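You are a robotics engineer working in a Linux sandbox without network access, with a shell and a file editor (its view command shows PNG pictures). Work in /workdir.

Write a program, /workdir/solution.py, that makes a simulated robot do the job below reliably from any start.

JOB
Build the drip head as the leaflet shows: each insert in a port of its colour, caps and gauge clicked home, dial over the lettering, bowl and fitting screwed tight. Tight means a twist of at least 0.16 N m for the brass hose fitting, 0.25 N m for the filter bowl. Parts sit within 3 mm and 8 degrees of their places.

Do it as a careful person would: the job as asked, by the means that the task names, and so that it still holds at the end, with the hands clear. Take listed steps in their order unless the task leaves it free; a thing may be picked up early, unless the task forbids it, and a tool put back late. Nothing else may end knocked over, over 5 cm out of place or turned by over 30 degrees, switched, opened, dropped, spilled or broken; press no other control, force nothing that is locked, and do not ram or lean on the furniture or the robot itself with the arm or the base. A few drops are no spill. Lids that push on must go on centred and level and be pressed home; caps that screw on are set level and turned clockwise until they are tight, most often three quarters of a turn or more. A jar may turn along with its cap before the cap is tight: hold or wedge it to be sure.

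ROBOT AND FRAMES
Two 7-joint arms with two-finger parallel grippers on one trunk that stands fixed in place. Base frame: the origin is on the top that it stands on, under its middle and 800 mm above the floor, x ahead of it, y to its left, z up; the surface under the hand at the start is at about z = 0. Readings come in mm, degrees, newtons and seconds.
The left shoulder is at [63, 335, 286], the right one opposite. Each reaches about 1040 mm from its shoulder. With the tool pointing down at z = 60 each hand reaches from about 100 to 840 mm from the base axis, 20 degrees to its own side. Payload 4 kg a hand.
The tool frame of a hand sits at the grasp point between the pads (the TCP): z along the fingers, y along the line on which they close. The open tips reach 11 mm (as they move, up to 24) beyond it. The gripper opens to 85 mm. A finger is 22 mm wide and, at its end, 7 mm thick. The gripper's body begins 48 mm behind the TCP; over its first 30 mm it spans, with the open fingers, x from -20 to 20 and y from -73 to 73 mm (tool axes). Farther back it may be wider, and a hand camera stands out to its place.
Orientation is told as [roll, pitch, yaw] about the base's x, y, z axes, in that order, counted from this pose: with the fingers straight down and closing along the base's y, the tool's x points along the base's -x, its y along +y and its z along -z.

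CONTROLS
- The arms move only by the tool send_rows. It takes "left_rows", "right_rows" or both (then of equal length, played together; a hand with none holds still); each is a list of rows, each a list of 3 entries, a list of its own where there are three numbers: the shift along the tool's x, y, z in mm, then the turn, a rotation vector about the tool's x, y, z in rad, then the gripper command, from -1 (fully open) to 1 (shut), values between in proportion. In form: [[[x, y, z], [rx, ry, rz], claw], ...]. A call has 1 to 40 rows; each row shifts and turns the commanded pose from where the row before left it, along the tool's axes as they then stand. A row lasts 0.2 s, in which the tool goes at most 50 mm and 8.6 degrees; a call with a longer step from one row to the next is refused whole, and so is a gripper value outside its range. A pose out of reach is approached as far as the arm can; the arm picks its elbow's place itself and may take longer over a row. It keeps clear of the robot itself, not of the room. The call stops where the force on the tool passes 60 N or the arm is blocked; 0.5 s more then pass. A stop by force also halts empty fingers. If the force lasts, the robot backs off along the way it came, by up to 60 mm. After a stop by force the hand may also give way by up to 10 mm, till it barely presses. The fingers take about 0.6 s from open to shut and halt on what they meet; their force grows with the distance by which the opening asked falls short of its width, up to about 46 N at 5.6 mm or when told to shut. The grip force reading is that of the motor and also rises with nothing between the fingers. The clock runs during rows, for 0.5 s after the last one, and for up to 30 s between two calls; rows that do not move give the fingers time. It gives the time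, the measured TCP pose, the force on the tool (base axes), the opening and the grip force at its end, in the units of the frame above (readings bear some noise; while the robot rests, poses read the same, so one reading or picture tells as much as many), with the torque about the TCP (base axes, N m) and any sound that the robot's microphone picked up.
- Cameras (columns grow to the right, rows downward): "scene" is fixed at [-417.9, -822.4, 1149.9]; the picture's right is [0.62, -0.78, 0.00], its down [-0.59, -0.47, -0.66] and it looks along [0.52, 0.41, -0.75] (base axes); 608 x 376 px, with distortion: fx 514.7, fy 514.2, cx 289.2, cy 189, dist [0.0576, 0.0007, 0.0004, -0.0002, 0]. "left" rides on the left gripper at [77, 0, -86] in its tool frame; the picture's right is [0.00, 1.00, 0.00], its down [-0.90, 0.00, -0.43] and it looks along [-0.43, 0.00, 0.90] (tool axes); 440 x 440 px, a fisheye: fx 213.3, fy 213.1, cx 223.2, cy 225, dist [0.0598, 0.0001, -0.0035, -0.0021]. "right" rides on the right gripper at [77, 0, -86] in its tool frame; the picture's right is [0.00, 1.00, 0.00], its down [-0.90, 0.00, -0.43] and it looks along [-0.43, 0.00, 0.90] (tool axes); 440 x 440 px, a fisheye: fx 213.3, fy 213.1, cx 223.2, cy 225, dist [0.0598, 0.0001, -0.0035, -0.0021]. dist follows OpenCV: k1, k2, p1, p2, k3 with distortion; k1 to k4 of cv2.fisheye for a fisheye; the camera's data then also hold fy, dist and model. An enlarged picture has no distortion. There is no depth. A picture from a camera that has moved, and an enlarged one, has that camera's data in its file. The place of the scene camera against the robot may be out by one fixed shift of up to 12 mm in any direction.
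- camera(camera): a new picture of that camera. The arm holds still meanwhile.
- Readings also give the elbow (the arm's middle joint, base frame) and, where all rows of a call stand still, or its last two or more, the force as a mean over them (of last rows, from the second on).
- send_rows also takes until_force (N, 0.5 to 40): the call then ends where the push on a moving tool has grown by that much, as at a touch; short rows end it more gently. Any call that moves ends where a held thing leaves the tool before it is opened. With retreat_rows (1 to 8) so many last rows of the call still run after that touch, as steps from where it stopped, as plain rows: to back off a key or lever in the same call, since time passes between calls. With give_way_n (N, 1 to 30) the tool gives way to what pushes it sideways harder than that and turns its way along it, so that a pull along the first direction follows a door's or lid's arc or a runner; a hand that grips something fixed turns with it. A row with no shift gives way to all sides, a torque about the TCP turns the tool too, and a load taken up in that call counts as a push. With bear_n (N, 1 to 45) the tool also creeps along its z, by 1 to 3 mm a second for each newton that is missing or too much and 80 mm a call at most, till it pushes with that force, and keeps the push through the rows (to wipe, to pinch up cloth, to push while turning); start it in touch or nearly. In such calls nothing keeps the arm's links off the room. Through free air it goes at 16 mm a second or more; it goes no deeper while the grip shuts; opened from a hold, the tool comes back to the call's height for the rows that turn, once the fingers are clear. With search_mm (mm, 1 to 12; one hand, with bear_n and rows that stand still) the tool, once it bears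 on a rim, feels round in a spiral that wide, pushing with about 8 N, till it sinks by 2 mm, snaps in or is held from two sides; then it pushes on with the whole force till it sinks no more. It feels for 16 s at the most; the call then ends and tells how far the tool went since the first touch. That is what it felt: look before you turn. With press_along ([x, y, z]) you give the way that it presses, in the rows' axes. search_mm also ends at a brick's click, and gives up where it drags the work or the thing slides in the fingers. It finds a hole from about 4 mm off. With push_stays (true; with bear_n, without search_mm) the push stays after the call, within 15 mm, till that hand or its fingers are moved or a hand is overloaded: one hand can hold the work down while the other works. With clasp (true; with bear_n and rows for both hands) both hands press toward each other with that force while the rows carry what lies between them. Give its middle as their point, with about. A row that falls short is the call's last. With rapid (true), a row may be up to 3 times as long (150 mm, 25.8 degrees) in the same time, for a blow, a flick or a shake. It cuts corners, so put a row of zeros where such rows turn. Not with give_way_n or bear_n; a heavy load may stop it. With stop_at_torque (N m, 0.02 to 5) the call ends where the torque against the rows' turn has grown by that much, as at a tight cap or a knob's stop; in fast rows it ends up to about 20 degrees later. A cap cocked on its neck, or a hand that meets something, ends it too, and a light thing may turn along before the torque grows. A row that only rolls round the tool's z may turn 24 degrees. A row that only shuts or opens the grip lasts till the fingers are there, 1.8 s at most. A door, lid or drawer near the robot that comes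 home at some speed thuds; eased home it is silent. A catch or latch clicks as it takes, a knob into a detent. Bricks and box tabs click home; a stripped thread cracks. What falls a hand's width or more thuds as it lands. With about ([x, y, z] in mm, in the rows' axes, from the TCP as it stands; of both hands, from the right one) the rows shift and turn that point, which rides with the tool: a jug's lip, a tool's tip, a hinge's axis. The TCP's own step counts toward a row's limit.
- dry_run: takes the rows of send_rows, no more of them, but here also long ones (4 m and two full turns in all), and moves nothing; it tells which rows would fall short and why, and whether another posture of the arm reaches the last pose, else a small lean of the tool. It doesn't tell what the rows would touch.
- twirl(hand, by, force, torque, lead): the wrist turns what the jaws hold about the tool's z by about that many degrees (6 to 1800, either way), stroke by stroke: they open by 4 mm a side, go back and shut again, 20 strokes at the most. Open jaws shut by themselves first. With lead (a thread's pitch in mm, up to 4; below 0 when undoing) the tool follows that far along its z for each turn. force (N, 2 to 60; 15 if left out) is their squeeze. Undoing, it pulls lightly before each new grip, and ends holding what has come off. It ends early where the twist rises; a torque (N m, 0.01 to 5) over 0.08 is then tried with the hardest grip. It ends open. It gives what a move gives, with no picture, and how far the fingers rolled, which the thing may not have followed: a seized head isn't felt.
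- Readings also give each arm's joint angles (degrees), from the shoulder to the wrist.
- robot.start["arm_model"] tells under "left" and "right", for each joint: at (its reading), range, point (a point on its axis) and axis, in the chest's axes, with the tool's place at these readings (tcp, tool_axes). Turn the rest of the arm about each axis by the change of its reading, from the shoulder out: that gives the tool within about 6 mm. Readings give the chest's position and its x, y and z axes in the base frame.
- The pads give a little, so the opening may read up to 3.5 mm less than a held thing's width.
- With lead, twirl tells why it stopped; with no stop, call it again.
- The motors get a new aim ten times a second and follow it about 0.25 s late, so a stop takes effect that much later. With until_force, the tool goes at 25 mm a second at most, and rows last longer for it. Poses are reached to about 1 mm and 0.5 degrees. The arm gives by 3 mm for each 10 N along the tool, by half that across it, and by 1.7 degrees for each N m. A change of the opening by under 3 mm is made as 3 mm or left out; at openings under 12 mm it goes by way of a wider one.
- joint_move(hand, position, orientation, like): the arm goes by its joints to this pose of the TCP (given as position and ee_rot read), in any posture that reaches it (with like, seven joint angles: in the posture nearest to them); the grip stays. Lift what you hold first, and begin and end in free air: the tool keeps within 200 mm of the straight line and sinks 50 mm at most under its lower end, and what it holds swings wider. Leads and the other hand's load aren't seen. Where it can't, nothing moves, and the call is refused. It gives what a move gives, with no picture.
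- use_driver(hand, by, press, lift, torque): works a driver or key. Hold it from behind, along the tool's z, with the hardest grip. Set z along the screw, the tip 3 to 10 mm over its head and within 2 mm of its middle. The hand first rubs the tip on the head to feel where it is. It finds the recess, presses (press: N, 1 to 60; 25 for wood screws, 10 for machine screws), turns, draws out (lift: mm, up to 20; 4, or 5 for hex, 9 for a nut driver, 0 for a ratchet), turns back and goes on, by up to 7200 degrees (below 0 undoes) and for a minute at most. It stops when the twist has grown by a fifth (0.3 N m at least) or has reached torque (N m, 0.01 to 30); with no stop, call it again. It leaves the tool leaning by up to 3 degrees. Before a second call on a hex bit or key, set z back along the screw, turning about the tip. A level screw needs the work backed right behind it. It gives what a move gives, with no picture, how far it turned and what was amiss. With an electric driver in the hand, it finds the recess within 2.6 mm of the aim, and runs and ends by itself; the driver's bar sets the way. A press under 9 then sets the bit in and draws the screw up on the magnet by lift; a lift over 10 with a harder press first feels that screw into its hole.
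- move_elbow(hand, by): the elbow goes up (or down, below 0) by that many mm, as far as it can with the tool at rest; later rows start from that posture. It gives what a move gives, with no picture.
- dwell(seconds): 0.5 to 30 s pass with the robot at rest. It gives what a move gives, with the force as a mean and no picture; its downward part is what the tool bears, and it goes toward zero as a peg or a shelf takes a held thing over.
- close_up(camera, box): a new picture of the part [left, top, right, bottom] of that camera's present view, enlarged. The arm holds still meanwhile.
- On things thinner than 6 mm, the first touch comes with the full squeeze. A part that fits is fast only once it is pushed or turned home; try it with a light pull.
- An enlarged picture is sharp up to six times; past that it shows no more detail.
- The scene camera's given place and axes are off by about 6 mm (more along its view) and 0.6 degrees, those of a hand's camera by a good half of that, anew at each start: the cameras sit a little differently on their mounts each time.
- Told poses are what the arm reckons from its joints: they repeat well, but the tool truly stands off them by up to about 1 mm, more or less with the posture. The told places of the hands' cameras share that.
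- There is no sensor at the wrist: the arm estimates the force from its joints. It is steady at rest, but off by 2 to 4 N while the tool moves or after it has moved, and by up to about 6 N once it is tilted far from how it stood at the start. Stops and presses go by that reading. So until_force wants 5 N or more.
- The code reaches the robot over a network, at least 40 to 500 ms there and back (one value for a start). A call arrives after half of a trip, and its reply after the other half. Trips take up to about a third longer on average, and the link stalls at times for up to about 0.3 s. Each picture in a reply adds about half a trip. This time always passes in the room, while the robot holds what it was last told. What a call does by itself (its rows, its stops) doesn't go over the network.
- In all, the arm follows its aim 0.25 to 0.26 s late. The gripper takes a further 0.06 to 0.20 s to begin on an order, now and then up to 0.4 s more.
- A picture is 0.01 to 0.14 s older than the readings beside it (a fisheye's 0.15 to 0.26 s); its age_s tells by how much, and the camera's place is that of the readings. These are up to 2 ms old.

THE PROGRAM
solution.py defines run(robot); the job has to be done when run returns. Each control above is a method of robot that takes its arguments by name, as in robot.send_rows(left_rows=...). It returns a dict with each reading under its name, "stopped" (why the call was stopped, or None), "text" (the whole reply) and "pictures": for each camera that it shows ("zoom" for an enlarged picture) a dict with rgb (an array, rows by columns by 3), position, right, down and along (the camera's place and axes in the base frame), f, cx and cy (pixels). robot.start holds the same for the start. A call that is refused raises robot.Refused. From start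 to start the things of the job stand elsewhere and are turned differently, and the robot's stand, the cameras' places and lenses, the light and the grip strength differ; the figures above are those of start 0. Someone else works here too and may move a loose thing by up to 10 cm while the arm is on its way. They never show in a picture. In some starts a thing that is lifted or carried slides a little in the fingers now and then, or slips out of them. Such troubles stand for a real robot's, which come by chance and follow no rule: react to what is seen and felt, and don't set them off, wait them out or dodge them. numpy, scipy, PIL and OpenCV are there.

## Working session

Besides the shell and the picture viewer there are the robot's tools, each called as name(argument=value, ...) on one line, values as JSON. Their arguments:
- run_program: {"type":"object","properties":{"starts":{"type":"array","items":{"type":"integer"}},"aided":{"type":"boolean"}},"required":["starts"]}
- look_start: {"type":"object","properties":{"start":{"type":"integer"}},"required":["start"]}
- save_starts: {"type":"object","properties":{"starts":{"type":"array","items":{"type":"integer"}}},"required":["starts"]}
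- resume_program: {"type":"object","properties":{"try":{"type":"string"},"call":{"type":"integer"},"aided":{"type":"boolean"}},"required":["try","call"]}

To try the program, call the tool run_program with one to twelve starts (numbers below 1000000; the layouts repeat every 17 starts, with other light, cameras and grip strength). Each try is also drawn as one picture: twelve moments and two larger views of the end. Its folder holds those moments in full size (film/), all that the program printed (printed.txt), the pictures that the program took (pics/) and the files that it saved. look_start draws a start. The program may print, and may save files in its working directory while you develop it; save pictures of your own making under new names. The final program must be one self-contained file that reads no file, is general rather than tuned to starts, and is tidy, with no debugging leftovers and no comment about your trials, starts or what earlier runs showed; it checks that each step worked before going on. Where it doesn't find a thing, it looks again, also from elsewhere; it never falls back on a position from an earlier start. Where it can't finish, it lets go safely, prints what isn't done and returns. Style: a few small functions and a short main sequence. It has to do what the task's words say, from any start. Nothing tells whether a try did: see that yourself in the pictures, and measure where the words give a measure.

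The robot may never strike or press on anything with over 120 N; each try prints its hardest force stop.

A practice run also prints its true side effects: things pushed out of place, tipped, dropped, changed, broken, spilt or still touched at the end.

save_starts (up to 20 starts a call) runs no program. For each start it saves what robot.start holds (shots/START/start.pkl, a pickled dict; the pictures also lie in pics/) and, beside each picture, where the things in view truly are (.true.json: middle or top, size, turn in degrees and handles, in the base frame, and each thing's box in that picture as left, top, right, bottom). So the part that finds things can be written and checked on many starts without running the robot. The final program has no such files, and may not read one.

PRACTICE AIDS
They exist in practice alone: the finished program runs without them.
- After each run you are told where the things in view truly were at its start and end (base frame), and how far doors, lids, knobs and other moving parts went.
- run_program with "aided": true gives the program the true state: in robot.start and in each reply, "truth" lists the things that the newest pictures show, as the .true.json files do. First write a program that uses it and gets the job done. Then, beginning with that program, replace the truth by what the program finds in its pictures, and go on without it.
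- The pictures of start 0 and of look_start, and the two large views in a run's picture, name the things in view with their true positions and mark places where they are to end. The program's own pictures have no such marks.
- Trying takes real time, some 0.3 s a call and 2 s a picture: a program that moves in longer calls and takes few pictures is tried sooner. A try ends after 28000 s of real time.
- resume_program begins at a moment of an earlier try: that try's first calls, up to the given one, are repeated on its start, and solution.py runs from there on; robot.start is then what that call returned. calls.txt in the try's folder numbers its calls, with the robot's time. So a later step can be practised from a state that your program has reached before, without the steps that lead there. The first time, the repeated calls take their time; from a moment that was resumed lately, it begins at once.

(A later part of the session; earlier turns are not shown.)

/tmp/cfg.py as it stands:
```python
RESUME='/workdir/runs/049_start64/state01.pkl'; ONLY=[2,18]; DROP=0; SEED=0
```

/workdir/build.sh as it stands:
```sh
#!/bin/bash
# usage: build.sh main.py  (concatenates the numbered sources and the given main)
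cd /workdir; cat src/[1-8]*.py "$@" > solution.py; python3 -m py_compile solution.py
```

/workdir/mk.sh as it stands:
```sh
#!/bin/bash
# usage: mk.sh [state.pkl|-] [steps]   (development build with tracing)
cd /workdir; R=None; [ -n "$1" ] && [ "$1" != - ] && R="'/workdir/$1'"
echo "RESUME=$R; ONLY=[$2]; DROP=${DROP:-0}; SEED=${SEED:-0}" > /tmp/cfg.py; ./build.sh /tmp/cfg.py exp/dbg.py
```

```bash
cd /workdir; cat src/70_work.py; cat exp/dbg.py
```

```text
# ---------------------------------------------------------------- moving parts

# The heights of a part's foot: clear of its seat, where it is let go, at rest, and home.
DEPTHS = {SEAL: (88.5, 88.5, 63, 49), STRAINER: (63.5, 55, 49, 49), FITTING: (77, 55, 55, 49),
          SCREEN: (84.4, 67.6, 67.6, 67.6), BOWL: (117.6, 60.2, 60.2, 54.5), CAP: (77, 50, 50, 49),
          GAUGE: (65.4, 51.5, 51.5, 49), **dict.fromkeys(INSERTS.values(), (63.2, 55, 49, 49))}
# Where a part is offered to its seat: along the line of sight, which is least sure, and across it.
FEELS = [(0, 0), (-1.7, 0), (1.7, 0), (0, 0), (-3.4, 0), (3.4, 0), (0, -1.5), (0, 1.5),
         (-5.1, 0), (5.1, 0), (-1.7, -1.5), (1.7, 1.5), (-1.7, 1.5), (1.7, -1.5)]


class Seat(Part):
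    """A part in its place on the manifold, in the manifold's frame."""

    def __init__(self, kind, place):
        self.place, self.examined, self.turned = place, False, 0
        self.clear, self.release, self.rest, self.home = DEPTHS[kind]
        self.drops_in = self.rest == self.home
        super().__init__(kind, self.at(self.rest))

    def at(self, height):
        return pose(self.place + height * Z)


def inspect(bench, hand, part, views):
    """Corrects a part's pose by a close look; tells whether the hand is still well over it."""
    kind, hover, screens = part.kind, hand.aim, nearby(bench.screens(part), part.centre, 200)
    views.append(hand.look(part.corners(22)))
    seen = fit_loose(kind, part.pose, views, screens, 8, 0.08)
    if len(views) == 1 and (seen.score < 0.5 or angle(views[0].eye - part.centre, Z) > 48):
        views[:0] = bench.surround(part.centre, [(yaw, 170, 55, 55) for yaw in (90, -90)], hand)
        seen = fit_loose(kind, part.pose, views, screens, 16, 0)
    stayed = hand.aim is hover
    if seen.score < 0.4 or stayed and likeness(kind, seen.pose, views[-1:], screens) < 0.3:
        hand.failures.append(hover @ pose(HOVER * Z))
        raise Trouble(f"the {kind.name} is not where it was seen")
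    error = norm(seen.corners(0) - part.corners(0), axis=1).max()
    part.pose, part.score = seen.pose, seen.score
    return stayed and error < 3 + len(views)


def reach_for(bench, part, moves):
    """Brings an open hand over a part, for the best of the moves that an arm can make, if any."""
    tried = []
    for move in moves:
        hand, tool = move.hand, part.pose @ move.hold.tool
        alike = (h is hand and np.allclose(T[:3, :3], tool[:3, :3], atol=0.2) for h, T in tried)
        if len(tried) < 12 and not any(alike):
            tried.append((hand, tool))
            hand.asked = move.hold.width + 2 * move.hold.room
            then = [tool, raised(tool, 60)]
            if bench.travel(hand, tool @ pose(-HOVER * Z), then) and hand.reaches(then):
                return move
            hand.failures.append(tool)
    return None


def approach(bench, part, seat):
    """Chooses a move, and again if no arm can make it or a close look finds the part elsewhere."""
    views = []
    for _ in range(7):
        moves = plan(bench, part, seat)
        if not moves:
            break
        move = reach_for(bench, part, moves)
        if move and inspect(bench, move.hand, part, views):
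            return move
    raise Trouble(f"neither hand gets at the {part.kind.name}")


def take(move, part):
    """Grips a part and lifts it. The hold counts as a failure till the move is carried out."""
    hand, hold = move.hand, move.hold
    tool = part.pose @ hold.tool
    hand.failures.append(tool)
    hand.settle(tool @ pose(-45 * Z))
    hand.feel(45 * tool[:3, 2])
    miss = (inv(tool) @ hand.pose)[:3, 3]
    if abs(miss[2]) > 4.5 or abs(hand.grip(hold.width - 6) - hold.width) > 4:
        let_go(move)
        raise Trouble(f"the fingers did not close on the {part.kind.name}")
    move.source, move.grasp = hand.aim, inv(hold.tool @ pose(miss * (1, 0, 1)))
    hand.load = Part(part.kind, move.grasp).corners(0)
    hand.move(raised(hand.aim, 20), raised(hand.aim, 50), step=15)


def let_go(move):
    hand = move.hand
    hand.load = np.zeros((0, 3))
    hand.grip(move.hold.width + 2 * move.hold.room)
    hand.move(hand.aim @ pose(-20 * Z), hand.aim @ pose(-HOVER * Z), step=15)


def bring(bench, move, part, height):
    """Carries the held part to a place over the best goal that the arm can reach."""
    for goal in move.goals[:20]:
        tool = goal @ move.hold.tool
        if bench.travel(move.hand, raised(tool, height), [tool, tool @ pose(-HOVER * Z)], part):
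            return goal
    raise Trouble(f"the {move.hand.side} arm cannot bring the {part.kind.name} where it has to go")


def check_grasp(move, part, also=np.zeros((0, 3))):
    """Looks at the held part, which may have slid, and at some points near it."""
    hand = move.hand
    held = Part(part.kind, hand.pose @ move.grasp)
    view = hand.look(np.vstack([held.corners(12), also]))
    if abs(hand.read("opening") - move.hold.width) > 4:
        raise Trouble(f"the {part.kind.name} is no longer held as it was")
    if part.kind is not SEAL:
        seen = fit_held(part.kind, held.pose, view)
        if seen.score > 0.3:
            move.grasp = inv(hand.pose) @ seen.pose
        elif seen.score < 0.15 and move.purpose == "seat":
            raise Trouble(f"the {part.kind.name} has turned in the hand")
    return view


def put_down(bench, move, part):
    """Sets the held part down on the bench."""
    hand = move.hand
    goal = bring(bench, move, part, 30)
    check_grasp(move, part)
    hand.settle(raised(goal @ inv(move.grasp), 30))
    hand.feel(-38 * Z, 6)
    miss = (hand.pose @ move.grasp - goal)[:3, 3]
    part.pose = pose(miss * FLAT) @ goal
    part.stops.append(part.centre)
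    if miss[2] > 8:
        raise Trouble(f"something lies where the {part.kind.name} was to be put down")
    let_go(move)


def insert(bench, move, part, seat):
    """Lowers the held part into its seat and lets go; where it meets the rim, it feels round."""
    hand, clear = move.hand, seat.clear - seat.release
    lookout = clear + 8 + min(1.7 * part.kind.radius, 28)
    goal = inv(bench.manifold) @ bring(bench, move, part, lookout)
    for along, across in FEELS:
        view = check_grasp(move, part, carry(bench.manifold, seat.place + rectangle(28, 28, [55])))
        held = Part(part.kind, hand.pose @ move.grasp)
        if not bench.refit([view], seat.place, held.solids) and not seat.examined:
            raise Trouble(f"the {part.kind.name}'s seat is not where it was")
        target = bench.manifold @ goal
        sight = unit((target[:3, 3] - view.eye) * FLAT)
        tool = pose(along * sight + across * np.cross(Z, sight)) @ target @ inv(move.grasp)
        hand.settle(raised(tool, clear + 4 * (clear > 0)))
        if part.kind is SEAL:
            return let_go(move)
        hand.feel(-(clear + 9) * Z, 6)
        if hand.pose[2, 3] - tool[2, 3] + seat.release < seat.rest + 4:
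            return let_go(move)
        hand.move(raised(tool, lookout), step=10)
    raise Trouble(f"the {part.kind.name} does not go into its seat")


def is_seated(bench, seat, views):
    """Whether the views show a part in the seat. The seal may lie askew; its pose is noted."""
    screens = nearby(bench.screens(seat), carry(bench.manifold, [seat.place + 90 * Z]), 100)
    if seat.kind is SEAL:
        seen = fit_leaning(Part(SEAL, bench.manifold @ seat.at(54)), views, screens)
        seat.pose = inv(bench.manifold) @ seen.pose
        return seen.score > 0.4 and norm((seat.centre - seat.place) * FLAT) < 12
    tries = [bench.manifold @ seat.at(z) for z in np.arange(seat.rest, seat.home - 1, -2.8)]
    tries.append(shifted(seat.kind.shape, tries, views, patch(3, 1), screens))
    least = 0.55 if seat.drops_in and len(views) == 1 else 0.35
    return any(likeness(seat.kind, T, views, screens) > least for T in tries)


def advance(bench, seat):
    """Brings a part to its seat, or to a place on the bench if it has to be turned or freed."""
    part = bench.part = bench.choose(seat.kind)
    move = bench.move = approach(bench, part, seat)
    take(move, part)
    if move.purpose == "seat":
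        insert(bench, move, part, seat)
        part.pose = bench.manifold @ seat.pose
        if not is_seated(bench, seat, [move.hand.look(part.corners(25))]):
            raise Trouble(f"the {seat.kind.name} is not to be seen in its seat")
        bench.loose.remove(part)
        bench.fitted.append(seat)
    else:
        put_down(bench, move, part)
    move.hand.failures.pop()
    bench.part = bench.move = None


def put_back(bench):
    """Sets down a part that is still held; tells whether it is back where it was taken from."""
    move, part, back = bench.move, bench.part, False
    if move and len(move.hand.load):
        hand = move.hand
        if hand.grip(hand.asked) > hand.asked + 2.5:
            hand.send([raised(hand.aim, 25)], step=10)
            back = bench.travel(hand, raised(move.source, 30), but=part)
            hand.feel(-hand.pose[2, 3] * Z)
        part.pose = hand.pose @ move.grasp
        let_go(move)
    return back


def recover(bench, seat):
    """After trouble: frees the hands, and looks at the seat and for the part in question."""
    back = put_back(bench)
    lift_off(bench.hands[1])
    if seat in bench.fitted:
        bench.fitted.remove(seat)
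    bench.follow_manifold()
    views = bench.examine(seat.place)
    seat.examined, part, bench.part, bench.move = True, bench.part, None, None
    if is_seated(bench, seat, views) and (not seat.drops_in or is_felt(bench, seat)):
        bench.fitted.append(seat)
    if part in bench.loose:
        bench.doubted.append(Part(part.kind, part.pose))
        if not back:
            bench.loose.remove(part)
            if bench.missing(part.kind):
                bench.search(part.centre)


# ---------------------------------------------------------------- making parts fast

def stand_over(bench, hands, seat, tools, opening, avoid=(), extras=0):
    """Brings a hand over the easiest of some tool poses, which are told in the manifold's frame."""
    poses, options = bench.manifold @ np.array(tools), []
    risks = risk(raised(poses, 8), opening, 2, bench.obstacles(seat) + [*avoid], bench.floors)
    for hand in hands:
        off = (hand.aim - poses)[:, :3]
        way = 2 * (norm(off[..., 3], axis=1) > 200) + norm(off[..., :3], axis=(1, 2)) / 5
        costs = risks.clip(0, 20) + extras + effort(hand, poses) + hand.wariness(poses) + way
        options += [(cost, hand, tool) for cost, tool in zip(costs, tools) if cost < np.inf]
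    for _, hand, tool in sorted(options, key=lambda option: option[0])[:30]:
        hand.asked, place, T = opening, tool[:3, 3] * FLAT, bench.manifold @ tool
        if bench.travel(hand, raised(T, 45), [raised(T, -3)]):
            view = hand.look(carry(bench.manifold, place + rectangle(45, 45, (DECK, tool[2, 3]))))
            if not bench.refit([view], place) and not seat.examined:
                raise Trouble(f"the {seat.kind.name}'s seat is not where it was")
            return hand, bench.manifold @ tool
    raise Trouble(f"no hand gets to the {seat.kind.name}")


def tips_over(bench, seat, height, opening, leans=(0, -8, 8), yaws=HEADINGS):
    """Brings a hand over a seat; gives it and the pose in which its tips are at that height."""
    tools = [tool_pose(seat.place + height * Z, yaw) @ turn(Y, lean)
             @ pose((-11 * np.sign(lean), 0, -tip_reach(opening)))
             for yaw in yaws for lean in leans]
    extras = np.tile(np.abs(leans), len(yaws)) / 3
    return stand_over(bench, bench.hands, seat, tools, opening, extras=extras)


def bear_down(hand, tool, start, limit, spread=0):
    """Presses down from `start` over a pose till it is there, it clicks, or the force is too high.

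    The hand gives way to forces from the side, and where it meets resistance the fingers part by up
    to `spread`. It lifts off again and tells how far short its tips stayed.
    """
    hand.settle(raised(tool, start))
    unloaded, opening = hand.read("force"), hand.asked
    for _ in range(20):
        force = hand.read("force") - unloaded
        short = (hand.pose - tool)[2, 3] + tip_reach(opening) - tip_reach(hand.asked)
        if hand.clicked or force[2] > limit or short < 0.7:
            break
        hand.asked = min(hand.asked + 3.5 * (force[2] > 7), opening + spread)
        step = min(short + 0.5, 5 if force[2] < limit - 8 else 3)
        hand.send([pose(0.1 * force * FLAT - step * Z) @ hand.aim], touching=True)
    hand.move(raised(tool, start), raised(tool, 30), step=10)
    hand.asked = opening
    return short


def is_felt(bench, seat):
    """Whether the finger tips meet the top of a part that drops into its seat."""
    hand, tool = tips_over(bench, seat, seat.home + seat.kind.height - 6, 2 * seat.kind.radius - 8)
    return abs(bear_down(hand, tool, 12, 8) - 6) < 3


def press(bench, seat, shoulder, opening):
    """Presses a part till it clicks, on its face that lies at the height `shoulder`."""
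    hand, tool = tips_over(bench, seat, seat.home + shoulder - 6, opening)
    bear_down(hand, tool, 13, 49)
    if not any(each.clicked for each in bench.hands):
        hand.failures.append(tool)
        raise Trouble(f"the {seat.kind.name} has not clicked home")


def level_seal(bench, seat):
    """Presses the high side of a seal that lies askew down and outward."""
    high = unit(-seat.pose[:3, 2] * FLAT)
    rim = carry(seat.pose, circle(SEAL.radius, SEAL.height, 3)[0]) - seat.place
    opening = min(2 * (rim @ high).max() - 8, 45)
    yaws = compass(high) + np.array([80, 90, 100, -80, -90, -100])
    hand, tool = tips_over(bench, seat, seat.centre[2] + 3, opening, [0], yaws)
    bear_down(hand, tool, 16, 28, 45 - opening)


def sink_seal(bench, seat):
    """Walks the seal down its boss in short strokes, crosswise in turn, so that it stays level."""
    hand, tool = tips_over(bench, seat, seat.home + SEAL.height, 45, [0])
    crosswise = [T for T in pivoted(tool, tool, Z, (90, -90)) if hand.reaches([raised(T, 30), T])]
    for depth in np.arange(seat.pose[2, 3] - seat.home - 4, -6, -4):
        for T in (tool, *crosswise[:1]):
            hand.move(raised(T, 30))
            bear_down(hand, raised(T, depth), 12, 26)


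def press_seal(bench, seat):
    """Presses the seal till it is seen to lie flat round the foot of its boss."""
    for _ in range(8):
        bench.fitted.remove(seat)
        if not is_seated(bench, seat, bench.examine(seat.place)):
            raise Trouble("the seal has left its boss")
        bench.fitted.append(seat)
        tilt = angle(seat.pose[:3, 2], Z)
        if tilt < 4 and seat.pose[2, 3] < seat.home + 1.5:
            return
        (level_seal if tilt > 7 else sink_seal)(bench, seat)
    raise Trouble("the seal does not go home")


def press_gauge(bench, seat):
    """Presses the gauge home, provided that its dial faces the lettering."""
    views = bench.examine(seat.place)
< truncated lines 326-327 >
....manifold[:3, 0]) > 4:
        bench.fitted.remove(seat)
        bench.loose.append(seen)
    else:
        press(bench, seat, GAUGE.height, 0)


def hold_down(bench, hand, seat):
    """Has a hand bear on the manifold between its farthest ports, leaning away from the seat."""
    spot = PORTS[[0, 1, 3, 4]].mean(0) + (DECK + 3) * Z
    tools = [tool_pose(spot, yaw, (x, y, 0)) @ pose(-tip_reach(0) * Z)
             for yaw in HEADINGS for x in (15, 25) for y in (-10, 0, 10, 20)]
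    swept = placed(bench.manifold, [rod(seat.place + 150 * Z, seat.place + 500 * Z, 130)])
    hand, tool = stand_over(bench, [hand], seat, tools, 0, swept)
    hand.settle(raised(tool, 8))
    hand.bearing = True
    if not hand.feel(-20 * Z):
        raise Trouble("the manifold is not to be felt")
    hand.send([hand.aim] * 6, bear_n=20, push_stays=True, press_along=(-hand.aim[2, :3]).tolist())


def lift_off(hand):
    if hand.bearing:
        hand.bearing = False
        hand.send([raised(hand.aim, 25), raised(hand.aim, 70)], step=10)


def screw(bench, seat, depth, torque):
    """Turns a part clockwise till it is tight, while the other hand holds the manifold down."""
    hand, helper = bench.hands
    hold_down(bench, helper, seat)
    opening = 2 * seat.kind.radius + 12
    place = seat.place + (seat.rest + depth + tip_reach(opening)) * Z
    _, tool = stand_over(bench, [hand], seat, [tool_pose(place, yaw) for yaw in HEADINGS], opening)
    hand.settle(raised(tool, 30))
    hand.feel(-30 * Z)
    for _ in range(4):
        reply = hand.note(hand.robot.twirl(hand=hand.side, by=720, force=30, torque=torque, lead=3))
        hand.aim, tight = hand.pose, "rose to the torque" in reply["text"]
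        seat.turned += reply["fingers rolled"]
        if tight:
            break
    hand.move(raised(hand.aim, 20), raised(hand.aim, 70), step=15)
    lift_off(helper)
    if not tight or seat.turned < 540:
        raise Trouble(f"the {seat.kind.name} has not run down its thread and become tight")


# ---- development tracing
import pickle, time, sys
np.set_printoptions(suppress=True, precision=1, linewidth=200)
NAMES={'red flow insert':'red insert','green flow insert':'green insert','blue flow insert':'blue insert','inlet strainer':'strainer','orange seal':'seal','filter screen':'screen','barbed cap':'cap','brass hose fitting':'fitting','filter bowl':'bowl','pressure gauge':'gauge'}
KINDS = [SEAL, STRAINER, SCREEN, FITTING, BOWL, *INSERTS.values(), CAP, GAUGE]
G=dict(n=0,calls=0,pics=0,t0=time.time(),truth=[],clock=0,views=[])
def log(*a):
    with open('log.txt','a') as f: _print(f"[{G['calls']} {G['clock']:.0f}s {time.time()-G['t0']:.0f}r]",*a,file=f)
import builtins
_print=builtins.print
def print(*a): log('>>>',*a); _print(*a)
class Pk(pickle.Pickler):
    def persistent_id(s,o): return ('k',o.name) if isinstance(o,Kind) else ('r',0) if isinstance(o,Spy) else ('c',o.__name__) if isinstance(o,type) and o.__name__ in ('Bench','Hand','Part','Seat') else None
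class Un(pickle.Unpickler):
    def persistent_load(s,p): return [k for k in KINDS if k.name==p[1]][0] if p[0]=='k' else G['robot'] if p[0]=='r' else globals()[p[1]]
def save(b): Pk(open(f"state{G.get('step',0):02d}.pkl",'wb')).dump((G['calls'],G.get('step',0),G['colours'],b.__dict__))
def terr(kind,T):
    c=carry(T,[kind.height/2*Z])[0]
    L=[(np.linalg.norm(c-t['centre']),t) for t in G['truth'] if NAMES.get(t['name'])==kind.name]
    if not L: return ''
    d,t=min(L,key=lambda x:x[0]); return f"err {c-t['centre']} tilt {t.get('tilt')}"
def shot(tag,view,items,scr=[]):
    im=np.round(view.tone**2-4)[:,:,::-1].astype(np.uint8).copy()
    for shape,T,col in items:
        for u in view.pixels(view.trace(shape,T,2.0,scr)[0]): cv2.circle(im,(int(round(u[0])),int(round(u[1]))),0,col,-1)
    G['n']+=1; cv2.putText(im,f"{G['n']} {tag}",(3,14),0,0.5,(0,255,255),1); cv2.imwrite(f"d{G['n']:03d}.jpg",im,[1,92]); return f"#{G['n']}"
def tl(T): return f"t{angle(T[:3,2],-Z):.0f}{'u' if T[2,0]>0.05 else 'd' if T[2,0]<-0.05 else ''}y{tilt_and_yaw(T)[1]:.0f}"
def wrap(owner,name):
    def deco(f):
        orig=getattr(owner,name) if owner else globals()[name]
        g=lambda *a,**k: f(orig,*a,**k)
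        setattr(owner,name,g) if owner else globals().__setitem__(name,g)
    return deco
class Spy:
    def __init__(s,r): s.r=r; s.start=r.start; s.Refused=r.Refused; G['truth']=r.start.get('truth',[])
    def __getattr__(s,n):
        def f(**k):
            r=getattr(s.r,n)(**k); G['calls']+=1
            for t in r.get('truth') or []:
                if t['name'] in ('filter bowl','brass hose fitting') or t['name'].endswith('insert') and t['centre'][2]>55:
                    was=G.setdefault('was',{}); key=min([q for q in was if q[0]==t['name'] and np.linalg.norm(np.subtract(q[1],t['centre']))<24],key=lambda q:np.linalg.norm(np.subtract(q[1],t['centre'])),default=None)
                    far=all(np.linalg.norm(np.subtract(r[x],t['centre']))>45 for x in r if x.endswith('_position'))
                    if key and far and np.linalg.norm(np.subtract(key[1],t['centre']))>2.5: log('    MOVED',t['name'],np.subtract(t['centre'],key[1]),n,[r[x] for x in r if x.endswith(('_position','_elbow','ee_rot'))]); del was[key]; key=None
                    if not key and far: was[t['name'],tuple(t['centre'])]=1
            G['truth']=r.get('truth') or G['truth']; G['clock']=r.get('clock',G['clock'])
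            if n=='joint_move': log('    unwind',k['hand'],r['stopped'])
            if n=='twirl' or 'bear_n' in k: log('   ',n,r['stopped'],{a:b for a,b in r.items() if not a.startswith(('left','right','chest','clock','text','pictures','truth','stopped'))},[r[x] for x in r if x.endswith('_position') and (k.get('hand','?') in x or x[:-9]+'_rows' in k)],r['right_force'])
            elif r.get('heard') or r.get('stopped') and 'changed by' not in r['stopped']: log('    !',r.get('heard'),r.get('stopped'))
            if n=='send_rows' and 'short' in r['text']: log('    short:',[l[:200] for l in r['text'].split('\n') if 'short' in l])
            if n=='dry_run' and 'fall short' in r['text']: G['dry']=G.get('dry',0)+1; G['why']=r['text']
            return r
        return f
def swv(h):
    w,e=forearm(h.side,h.pose); s=SHOULDERS[h.side]; o=unit(w-s); a=h.read('elbow')-s; c=e-s; a=a-o*(a@o); c=c-o*(c@o)
    return angle(a,c)*np.sign(np.cross(c,a)@o), e[2]-h.read('elbow')[2], w[2]
@wrap(Hand,'raise_elbow')
def _(o,h):
    a=swv(h); n=G['calls']; p=h.pose; o(h); open('elbow.txt','a').write(f"{n} {h.side} {sys._getframe(2).f_lineno} {a[0]:.0f} {a[1]:.0f} {a[2]:.0f} {swv(h)[0]:.0f}\n")
    if G['calls']>n: log(f"    elbow {h.side} swivel {a[0]:.0f} sunk {a[1]:.0f} wrist z {a[2]:.0f} -> {swv(h)[0]:.0f} sunk {swv(h)[1]:.0f} tool moved {norm((h.pose-p)[:3,3]):.1f}",h.reply['stopped'])
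@wrap(Hand,'grip')
def _(o,h,w):
    was=h.asked; r=o(h,w)
    if w<was-3: log(f"  grip {was:.0f}>{w:.0f} read {r:.1f} force {h.read('grasp_force')}")
    return r
@wrap(Hand,'outlet')
def _(o,h,T,s):
    r=o(h,T,s)
    if not np.allclose(r,T) and G.get('out')!=T.tobytes(): G['out']=T.tobytes(); log('    outlet',T[:3,3],(r-T)[:2,3])
    return r
@wrap(Hand,'look')
def _(o,h,p):
    G['view']=o(h,p); return G['view']
@wrap(None,'find_sprayer')
def _(o,views,place):
    r=o(views,place); F=r and r[3][0]
    log('sprayer',len(views),r and (F[:3,3]-place,rotvec(F)[2]),*[shot('sprayer',v,[(Shape(*[turned([(26,0),(26,105)],frame=pose((0,y,0))) for y in (-17,17)],turned([(8,44),(8,58)],frame=pose(212*Z)@turn(X,90))),F@pose(-95*Z),(0,0,255))] if r else []) for v in views[:2]]); return r
@wrap(Bench,'detect')
def _(o,b,views,*a):
    old=list(b.loose); o(b,views,*a)
    for p in b.loose:
        if p not in old: log('  found',p.kind.name,p.centre,'|' if p.stands else '_',f'{p.score:.2f}',terr(p.kind,p.pose))
    if len(views)<=4:
        for v in views: shot('search',v,[(p.kind.shape,p.pose,(0,0,255)) for p in b.loose])
@wrap(None,'reach_for')
def _(o,b,part,moves):
    G['dry']=0
    m=o(b,part,moves)
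    if not m: log('  noway',len(moves),G['dry'],moves[0].purpose,moves[0].hand.side,tl(part.pose@moves[0].hold.tool),G.get('why','')[:130] if G['dry'] else ''); return m
    log(f"{part.kind.name} {part.centre} {m.purpose} {m.hand.side} cost {m.cost:.1f} (#{moves.index(m)}, dry {G['dry']}) {tl(part.pose@m.hold.tool)} > {tl(m.goals[0]@m.hold.tool)} w{m.hold.width} r{m.hold.room}"); return m
@wrap(None,'fit_loose')
def _(o,*a):
    G['seen']=o(*a); return G['seen']
@wrap(None,'inspect')
def _(o,b,h,part,views):
    old=part.corners(0); e='?'; n=len(views)
    try: e=o(b,h,part,views); return e
    finally: log(f"  inspect {e} n{len(views)} {G['seen'].score:.2f} moved {np.linalg.norm(G['seen'].corners(0)-old,axis=1).max():.1f}",terr(part.kind,G['seen'].pose),*[shot('inspect',v,[(part.kind.shape,G['seen'].pose,(0,0,255))]) for v in (views[n:] or views)[::2]])
@wrap(None,'fit_held')
def _(o,kind,T,view):
    p=o(kind,T,view); h=view.hand.pose; c=[kind.middle*Z]
    log(f"  held {p.score:.2f} slid {(carry(p.pose,c)-carry(T,c))[0]@h[:3,:3]} rot {rotvec(p.pose@np.linalg.inv(T))@h[:3,:3]} op {view.hand.read('opening')}",terr(kind,p.pose),shot('held',view,[(kind.shape,p.pose,(0,0,255))])); return p
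@wrap(Bench,'refit')
def _(o,b,views,place,*a,**k):
    old=b.manifold; sc=[]; om=match
    globals()['match']=lambda *a:(sc.append(om(*a)),G.__setitem__('sh',a))[0] or sc[-1]
    try: r=o(b,views,place,*a,**k)
    finally: globals()['match']=om
    log(f"  refit {r} {np.round(np.array(sc)*100)} by {(carry(b.manifold,[place])-carry(old,[place]))[0][:2]} at {carry(b.manifold,[place])[0][:2]} yaw {rotvec(b.manifold)[2]:.2f}",views and shot('refit',views[-1],[(G['sh'][0],b.manifold,(0,255,255))],G['sh'][3])); return r
@wrap(Hand,'feel')
def _(o,h,shift,*a):
    p=h.pose[:3,3]; r=o(h,shift,*a); log(f"  feel {r} went {(h.pose[:3,3]-p)@unit(shift):.1f}/{np.linalg.norm(shift):.0f} side {h.pose[:3,3]-p-unit(shift)*((h.pose[:3,3]-p)@unit(shift))} F {h.read('force')}"); return r
@wrap(None,'is_seated')
def _(o,b,seat,views):
    sc=[]; ol=likeness
    globals()['likeness']=lambda *a:(sc.append(ol(*a)),sc[-1])[1]
    r=o(b,seat,views); globals()['likeness']=ol
    T=b.manifold@seat.pose; log('  seated',r,len(views),np.round(np.array(sc)*100),f'z{seat.pose[2,3]:.1f} a{angle(seat.pose[:3,2],Z):.0f}' if seat.kind is SEAL else '',terr(seat.kind,T),shot('seated',views[0],[(seat.kind.shape,T,(0,0,255))])); return r
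@wrap(None,'bear_down')
def _(o,*a):
    tr=[]; os=Hand.send
    def send(h,*a,**k):
        r=os(h,*a,**k)
        if k.get('touching'): tr.append(f"{h.pose[2,3]-tip_reach(h.asked):.1f}:{h.read('force')[2]:.0f}"); G['F']=h.read('force'); G['tl']=h.side+tl(h.pose)
        return r
    Hand.send=send
    try: return o(*a)
    finally: Hand.send=os; b,seat=G['seat']; log('  press',G.get('tl'),' '.join(tr),G.get('F'),terr(seat.kind,b.manifold@pose(seat.place+seat.home*Z)))
@wrap(None,'screw')
def _(o,b,seat,**a):
    r=o(b,seat,**a); log('  screw',r,terr(seat.kind,b.manifold@pose(seat.place+seat.home*Z))); return r
@wrap(None,'stand_over')
def _(o,b,hands,seat,*a,**k):
    G['dry']=0; G['seat']=b,seat; h,T=o(b,hands,seat,*a,**k); log('  over',seat.kind.name,h.side,tl(T),'dry',G['dry']); return h,T
@wrap(None,'port_colours')
def _(o,*a):
    if not RESUME: G['colours']=o(*a); log(G['colours'])
    return G['colours']
@wrap(None,'fit')
def _(o,b,kind,place,*a,**k):
    if G.get('step',0)==0 and not RESUME: save(b); log('SAVED 0')
    G['step']=G.get('step',0)+1
    if G['step'] in ONLY or not ONLY and G['step']>G.get('skip',0):
        o(b,kind,place,*a,**k); save(b); log('DONE',G['step'],kind.name)
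@wrap(None,'run')
def _(o,robot):
    G['robot']=Spy(robot)
    if RESUME:
        G['calls'],G['skip'],G['colours'],d=Un(open(RESUME,'rb')).load(); d.setdefault('sprayer',[]); [h.__dict__.setdefault('camera',h.__dict__.get('eye')) for h in d['hands']]; survey=Bench.survey; [p.__dict__.setdefault('stops',[]) for p in d['loose']]
        Bench.__init__=lambda b,r: b.__dict__.update(d)
        Bench.find_manifold=Bench.find_sprayer=Bench.calibrate=Bench.lay_out=lambda *a: None
        Bench.survey=lambda b: survey(b) if G.get('step') else None
    try: o(G['robot'])
    finally: log('end')
DROP=globals().get('DROP',0)
if DROP:
    @wrap(Hand,'move')
    def _(o,h,*path,step=40.0):
        rng=G.setdefault('rng',np.random.default_rng(int(abs(h.robot.start['right_position'][1])*10+abs(h.robot.start['left_position'][0])*10)+SEED))
        if len(h.load) and not G.get('back') and len(path)>1 and rng.random()<DROP*(0.3 if len(path)==2 else 0.7):
            rows=h.rows(path,step)[:38]; rows=rows[:rng.integers(1,len(rows)+1)]; c=rows[0][2]
            rows[-1][2]=max(c-0.4,-1); h.robot.send_rows(**{h.side+'_rows':rows+[[[0,0,0],[0,0,0],max(c-0.4,-1)]]})
            h.note(h.robot.send_rows(**{h.side+'_rows':[[[0,0,0],[0,0,0],c]]})); h.aim=h.pose
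            log('  DROP at',h.pose[:3,3]); raise Trouble('test drop')
        return o(h,*path,step=step)
    @wrap(None,'put_back')
    def _(o,b):
        G['back']=True
        try: return o(b)
        finally: G['back']=False
    @wrap(None,'fit')
    def _(o,b,*a,**k):
        try: o(b,*a,**k)
        except Trouble as t: print('FAILED',t); put_back(b); lift_off(b.hands[1]); b.part=b.move=None
@wrap(Bench,'search')
def _(o,b,place):
    o(b,place); ms=[k for k in KINDS if b.missing(k)]
    for k in ms:
        log('  STILL MISSING',k.name,'near',place,[(t['centre'],t.get('tilt')) for t in G['truth'] if NAMES.get(t['name'])==k.name and not any(np.linalg.norm(carry(T,[k.height/2*Z])[0]-t['centre'])<15 for T in [p.pose for p in b.loose if p.kind is k]+[b.manifold@p.pose for p in b.fitted if p.kind is k])])
        if G.get('colours'): Pk(open(f"miss{G['calls']:04d}.pkl",'wb')).dump((G['calls'],G.get('step',0),G['colours'],b.__dict__))
@wrap(Hand,'look')
def _(o,h,p):
    r=o(h,p); open('sides.txt','a').write(f"{G['calls']} {h.side} {h.read('opening')}\n"); return r

@wrap(None,'bring')
def _(o,b,m,part,h):
    G['dry']=0; G['why']=''; g=None
    try: g=o(b,m,part,h); return g
    finally:
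        k=[i for i,x in enumerate(m.goals) if g is not None and np.allclose(x,g)]
        if k!=[0]:
            log('  bring',k,'of',len(m.goals),'dry',G['dry'],G['why'][:200].replace('\n',' '))
            if g is None and G.get('colours'): Pk(open(f"bring{G['calls']:04d}.pkl",'wb')).dump((G['calls'],G.get('step',0),G['colours'],{**b.__dict__,'move':dict(m.__dict__,hold=m.hold.__dict__)}))

@wrap(None,'withdraw')
def _(o,b):
    o(b); G['truth']=[]; b.surround(b.manifold[:3,3],[(45,300,110,210)])
    for seat in b.fitted:
        T=b.manifold@seat.pose; c=carry(T,[seat.kind.height/2*Z])[0]; L=[t for t in G['truth'] if NAMES.get(t['name'])==seat.kind.name]
        t=min(L,key=lambda t:norm(c-t['centre']),default=None)
        if not t or norm(c-t['centre'])>2.5 or seat.kind is GAUGE: log('FINAL',seat.kind.name,t and (c-t['centre'],t.get('tilt'),t.get('yaw')))
    o(b)
```

```bash
cd /workdir; ls runs/051_start102 runs/051_start109 runs/049_start64 | head -60; wc -l runs/051_start1*/calls.txt; head -5 runs/051_start102/calls.txt | cut -c1-300; cat runs/051_start109/printed.txt; cat runs/051_start108/printed.txt
```

```text
runs/049_start64:
calls.txt
d001.jpg
d002.jpg
d003.jpg
d004.jpg
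d005.jpg
d006.jpg
d007.jpg
d008.jpg
d009.jpg
d010.jpg
d011.jpg
d012.jpg
d013.jpg
d014.jpg
d015.jpg
d016.jpg
d017.jpg
d018.jpg
d019.jpg
d020.jpg
d021.jpg
d022.jpg
d023.jpg
d024.jpg
d025.jpg
d026.jpg
d027.jpg
d028.jpg
d029.jpg
d030.jpg
d031.jpg
d032.jpg
d033.jpg
d034.jpg
d035.jpg
d036.jpg
d037.jpg
d038.jpg
d039.jpg
d040.jpg
d041.jpg
d042.jpg
d043.jpg
d044.jpg
d045.jpg
d046.jpg
d047.jpg
d048.jpg
d049.jpg
d050.jpg
d051.jpg
d052.jpg
d053.jpg
d054.jpg
d055.jpg
d056.jpg
d057.jpg
d058.jpg
  1008 runs/051_start100/calls.txt
   981 runs/051_start101/calls.txt
   875 runs/051_start102/calls.txt
  1036 runs/051_start103/calls.txt
  1038 runs/051_start104/calls.txt
   951 runs/051_start105/calls.txt
  1501 runs/051_start106/calls.txt
   963 runs/051_start107/calls.txt
  2079 runs/051_start108/calls.txt
  2366 runs/051_start109/calls.txt
  1103 runs/051_start110/calls.txt
  1228 runs/051_start111/calls.txt
 15129 total
1 1.1 s send_rows
2 2.5 s send_rows
3 2.7 s dry_run
4 11.6 s send_rows
5 13.4 s send_rows
Trying again: the left arm was stopped: stopped in row 6 (left hand): the held thing left the tool; the commanded pose is now the measured one.
Trying again: the bowl is not where it was seen.
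Trying again: the blue insert does not go into its seat.
Trying again: the blue insert is not to be seen in its seat.
Trying again: the blue insert is not to be seen in its seat.
Trying again: the cap does not go into its seat.
Trying again: the cap does not go into its seat.
Trying again: the cap does not go into its seat.
Trying again: the cap does not go into its seat.
Trying again: the cap does not go into its seat.
Trying again: the cap does not go into its seat.
Trying again: the fingers did not close on the seal.
Trying again: the left arm was stopped: stopped in row 6 (left hand): the held thing left the tool; the commanded pose is now the measured one.
Trying again: the strainer does not go into its seat.
Trying again: the strainer is not where it was seen.
Trying again: neither hand gets at the strainer.
Trying again: the left arm was stopped: stopped in row 6 (left hand): the held thing left the tool; the commanded pose is now the measured one.
Not done: the gauge could not be fitted, nor what comes after it.
```

```bash
cd /workdir; df -h /workdir | tail -1; du -sh runs; ./mk.sh - ; wc -l solution.py
```

```text
/dev/vda        252G  3.4G   78G   5% /
1.9G	runs
2124 solution.py
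```

run_program(starts=[109,108,102], aided=true)

```text
start 109: the program ran to its end; ended at 2376 s after 1063 calls; force stops 0; side effects: none; picture: runs/052_start109/film.png
truly, at the start (base frame, mm): red flow insert middle [358.0, -353.0, 14.0], turned -83.0 degrees; green flow insert middle [373.0, -207.0, 27.0], turned -169.0 degrees; blue flow insert middle [178.0, -344.0, 14.0], turned -147.0 degrees; blue flow insert middle [359.0, -326.0, 14.0], turned -95.0 degrees; red flow insert middle [217.0, -207.0, 27.0], turned -48.0 degrees; green flow insert middle [364.0, -170.0, 27.0], turned 37.0 degrees; inlet strainer middle [256.0, 259.0, 27.0], turned 33.0 degrees; orange seal middle [298.0, 345.0, 24.0], turned -90.0 degrees; filter screen middle [151.0, 259.0, 25.0], turned -36.0 degrees; barbed cap middle [205.0, 15.0, 37.0], turned -90.0 degrees; barbed cap middle [207.0, 151.0, 27.0], turned -24.0 degrees; barbed cap middle [308.0, -217.0, 27.0], turned -12.0 degrees; barbed cap middle [248.0, -261.0, 27.0], turned 11.0 degrees; barbed cap middle [130.0, -254.0, 14.0], turned -163.0 degrees; barbed cap middle [387.0, -251.0, 27.0], turned -23.0 degrees; brass hose fitting middle [147.0, 430.0, 17.0], turned 150.0 degrees
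truly, at the end (base frame, mm): red flow insert middle [323.0, -6.0, 63.0], turned -154.0 degrees; green flow insert middle [324.0, -56.0, 63.0], turned -34.0 degrees; blue flow insert middle [323.0, -106.0, 63.0], turned 140.0 degrees; blue flow insert middle [273.0, -6.0, 63.0], turned -148.0 degrees; red flow insert middle [274.0, -56.0, 63.0], turned -50.0 degrees; green flow insert middle [274.0, -106.0, 63.0], turned -172.0 degrees; inlet strainer middle [298.0, 187.0, 63.0], turned 35.0 degrees; orange seal middle [299.0, 118.0, 52.0], turned 116.0 degrees; filter screen middle [299.0, 117.0, 92.0], turned -82.0 degrees; barbed cap middle [323.0, -56.0, 73.0], turned -135.0 degrees; barbed cap middle [323.0, -6.0, 73.0], turned 95.0 degrees; barbed cap middle [273.0, -6.0, 73.0], turned -46.0 degrees; barbed cap middle [323.0, -106.0, 73.0], turned -137.0 degrees; barbed cap middle [273.0, -106.0, 73.0], turned 111.0 degrees; barbed cap middle [273.0, -56.0, 73.0], turned 43.0 degrees; brass hose fitting middle [298.0, 188.0, 78.0], turned -135.0 degrees
Trying again: the fingers did not close on the blue insert.
Trying again: the fingers did not close on the cap.

start 108: the program ran to its end; ended at 9721 s after 4619 calls; force stops 1, the hardest at 60 N; side effects: none; picture: runs/052_start108/film.png
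truly, at the start (base frame, mm): red flow insert middle [113.0, -687.0, 14.0], turned -126.0 degrees; green flow insert middle [292.0, -631.0, 27.0], turned 41.0 degrees; blue flow insert middle [312.0, -559.0, 27.0], turned -171.0 degrees; blue flow insert middle [220.0, -700.0, 27.0], turned -48.0 degrees; red flow insert middle [192.0, -634.0, 27.0], turned 110.0 degrees; green flow insert middle [261.0, -579.0, 27.0], turned 130.0 degrees; inlet strainer middle [101.0, -75.0, 8.0], turned 68.0 degrees; orange seal middle [298.0, -55.0, 24.0], turned -90.0 degrees; filter screen middle [236.0, 48.0, 25.0], turned -160.0 degrees; barbed cap middle [205.0, -385.0, 37.0], turned -90.0 degrees; barbed cap middle [353.0, -724.0, 14.0], turned -75.0 degrees; barbed cap middle [339.0, -637.0, 27.0], turned -2.0 degrees; barbed cap middle [269.0, -693.0, 27.0], turned 28.0 degrees; barbed cap middle [368.0, -759.0, 14.0], turned -164.0 degrees; barbed cap middle [179.0, -753.0, 14.0], turned -148.0 degrees; brass hose fitting middle [152.0, 11.0, 17.0], turned 130.0 degrees
truly, at the end (base frame, mm): green flow insert middle [321.0, -455.0, 63.0], turned -58.0 degrees; blue flow insert middle [323.0, -505.0, 63.0], turned -96.0 degrees; green flow insert middle [273.0, -506.0, 63.0], turned -18.0 degrees; inlet strainer middle [286.0, -212.0, 63.0], turned -10.0 degrees; orange seal middle [289.0, -282.0, 52.0], turned 76.0 degrees; filter screen middle [289.0, -282.0, 92.0], turned -143.0 degrees; barbed cap middle [271.0, -457.0, 73.0], turned -163.0 degrees; barbed cap middle [323.0, -505.0, 73.0], turned -17.0 degrees; barbed cap middle [273.0, -507.0, 73.0], turned -143.0 degrees; barbed cap middle [321.0, -455.0, 73.0], turned 79.0 degrees; barbed cap middle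 [269.0, -407.0, 73.0], turned 96.0 degrees; barbed cap middle [319.0, -405.0, 73.0], turned 47.0 degrees; brass hose fitting middle [286.0, -212.0, 78.0], turned 157.0 degrees; filter bowl middle [289.0, -282.0, 92.0], turned -86.0 degrees; pressure gauge middle [292.0, -358.0, 84.0], turned -88.0 degrees; small spray bottle middle [270.0, -787.0, 112.0], turned 110.0 degrees
Trying again: the strainer is not to be seen in its seat.
Trying again: the right arm was stopped: stopped in row 5 (right hand): the held thing left the tool; the commanded pose is now the measured one.
Trying again: the cap is not where it was seen.
Trying again: something lies where the cap was to be put down.
Trying again: the fingers did not close on the cap.
Trying again: the fingers did not close on the cap.
Trying again: neither hand gets at the cap.
Trying again: the cap is not where it was seen.
Trying again: neither hand gets at the cap.
Trying again: neither hand gets at the cap.
Trying again: neither hand gets at the cap.
Trying again: neither hand gets at the cap.
Trying again: neither hand gets at the cap.
Trying again: the cap is not where it was seen.
Trying again: neither hand gets at the cap.
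Trying again: neither hand gets at the cap.
Trying again: neither hand gets at the cap.
Trying again: neither hand gets at the cap.
Trying again: neither hand gets at the cap.
Trying again: neither hand gets at the cap.
Trying again: the fingers did not close on the cap.
Trying again: the fingers did not close on the cap.
Trying again: neither hand gets at the cap.
Trying again: the cap is no longer held as it was.
Trying again: the right arm was stopped: stopped in row 6 (right hand): the held thing left the tool; the commanded pose is now the measured one.

start 102: the program ran to its end; ended at 2086 s after 953 calls; force stops 0; side effects: none; picture: runs/052_start102/film.png
truly, at the start (base frame, mm): red flow insert middle [249.0, -427.0, 27.0], turned -33.0 degrees; green flow insert middle [190.0, -524.0, 14.0], turned -43.0 degrees; blue flow insert middle [400.0, -368.0, 27.0], turned 155.0 degrees; blue flow insert middle [288.0, -469.0, 27.0], turned -151.0 degrees; red flow insert middle [213.0, -480.0, 27.0], turned 80.0 degrees; green flow insert middle [379.0, -540.0, 7.0], turned -179.0 degrees; inlet strainer middle [244.0, 93.0, 27.0], turned -161.0 degrees; orange seal middle [298.0, 145.0, 24.0], turned -90.0 degrees; filter screen middle [203.0, -18.0, 38.0], turned -13.0 degrees; barbed cap middle [108.0, -423.0, 14.0], turned 23.0 degrees; barbed cap middle [205.0, -243.0, 37.0], turned -90.0 degrees; barbed cap middle [256.0, -386.0, 27.0], turned -13.0 degrees; barbed cap middle [181.0, -563.0, 14.0], turned 58.0 degrees; barbed cap middle [165.0, -466.0, 15.0], turned -102.0 degrees; barbed cap middle [141.0, -515.0, 14.0], turned 8.0 degrees; brass hose fitting middle [167.0, 206.0, 17.0], turned -72.0 degrees
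truly, at the end (base frame, mm):
```

```bash
cd /workdir; for s in 109 108 102; do tail -2 runs/052_start$s/log.txt | cut -c1-150; done; grep -a "DONE\|>>>" runs/052_start108/log.txt | cut -c1-110; ls runs/052_start108/pics | wc -l; nproc; uptime
```

```text
[1061 2369s 3143r] FINAL gauge None
[1063 2376s 3148r] end
[4614 9715s 11904r] FINAL gauge None
[4616 9721s 11909r] end
[951 2079s 2957r] FINAL gauge None
[953 2086s 2963r] end
[257 446s 543r] DONE 1 seal
[327 547s 671r] >>> Trying again: the strainer is not to be seen in its seat.
[431 762s 904r] DONE 2 strainer
[496 980s 1412r] DONE 3 fitting
[517 1013s 1460r] DONE 4 screen
[605 1274s 2071r] DONE 5 bowl
[623 1314s 2108r] DONE 6 green insert
[642 1343s 2134r] DONE 7 red insert
[664 1379s 2168r] DONE 8 blue insert
[684 1416s 2204r] DONE 9 blue insert
[704 1451s 2237r] DONE 10 green insert
[724 1488s 2273r] DONE 11 red insert
[746 1532s 2312r] >>> Trying again: the right arm was stopped: stopped in row 5 (right hand): the held thing l
[829 1706s 2523r] DONE 12 cap
[874 1774s 2637r] DONE 13 cap
[884 1798s 2660r] >>> Trying again: the cap is not where it was seen.
[941 1944s 2819r] >>> Trying again: something lies where the cap was to be put down.
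[1062 2196s 3126r] DONE 14 cap
[1114 2276s 3238r] DONE 15 cap
[1122 2290s 3260r] >>> Trying again: the fingers did not close on the cap.
[1176 2432s 3407r] >>> Trying again: the fingers did not close on the cap.
[1217 2543s 3526r] >>> Trying again: neither hand gets at the cap.
[1304 2765s 3807r] DONE 16 cap
[1378 2875s 3966r] >>> Trying again: the cap is not where it was seen.
[1641 3356s 4612r] >>> Trying again: neither hand gets at the cap.
[1681 3487s 4744r] >>> Trying again: neither hand gets at the cap.
[1965 4070s 5339r] >>> Trying again: neither hand gets at the cap.
[2239 4614s 6033r] >>> Trying again: neither hand gets at the cap.
[2283 4776s 6200r] >>> Trying again: neither hand gets at the cap.
[2342 4966s 6385r] >>> Trying again: the cap is not where it was seen.
[2608 5463s 7040r] >>> Trying again: neither hand gets at the cap.
[2646 5594s 7178r] >>> Trying again: neither hand gets at the cap.
[2910 6094s 7780r] >>> Trying again: neither hand gets at the cap.
[2948 6224s 7886r] >>> Trying again: neither hand gets at the cap.
[2987 6332s 7979r] >>> Trying again: neither hand gets at the cap.
[3249 6817s 8509r] >>> Trying again: neither hand gets at the cap.
[3534 7418s 9154r] >>> Trying again: the fingers did not close on the cap.
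[3817 7986s 9775r] >>> Trying again: the fingers did not close on the cap.
[4089 8506s 10434r] >>> Trying again: neither hand gets at the cap.
[4385 9146s 11219r] >>> Trying again: the cap is no longer held as it was.
[4443 9308s 11401r] >>> Trying again: the right arm was stopped: stopped in row 6 (right hand): the held thing
[4516 9480s 11614r] DONE 17 cap
[4609 9702s 11895r] DONE 18 gauge
2668
2
 15:06:57 up  3:28,  0 users,  load average: 0.12, 0.17, 0.29
```

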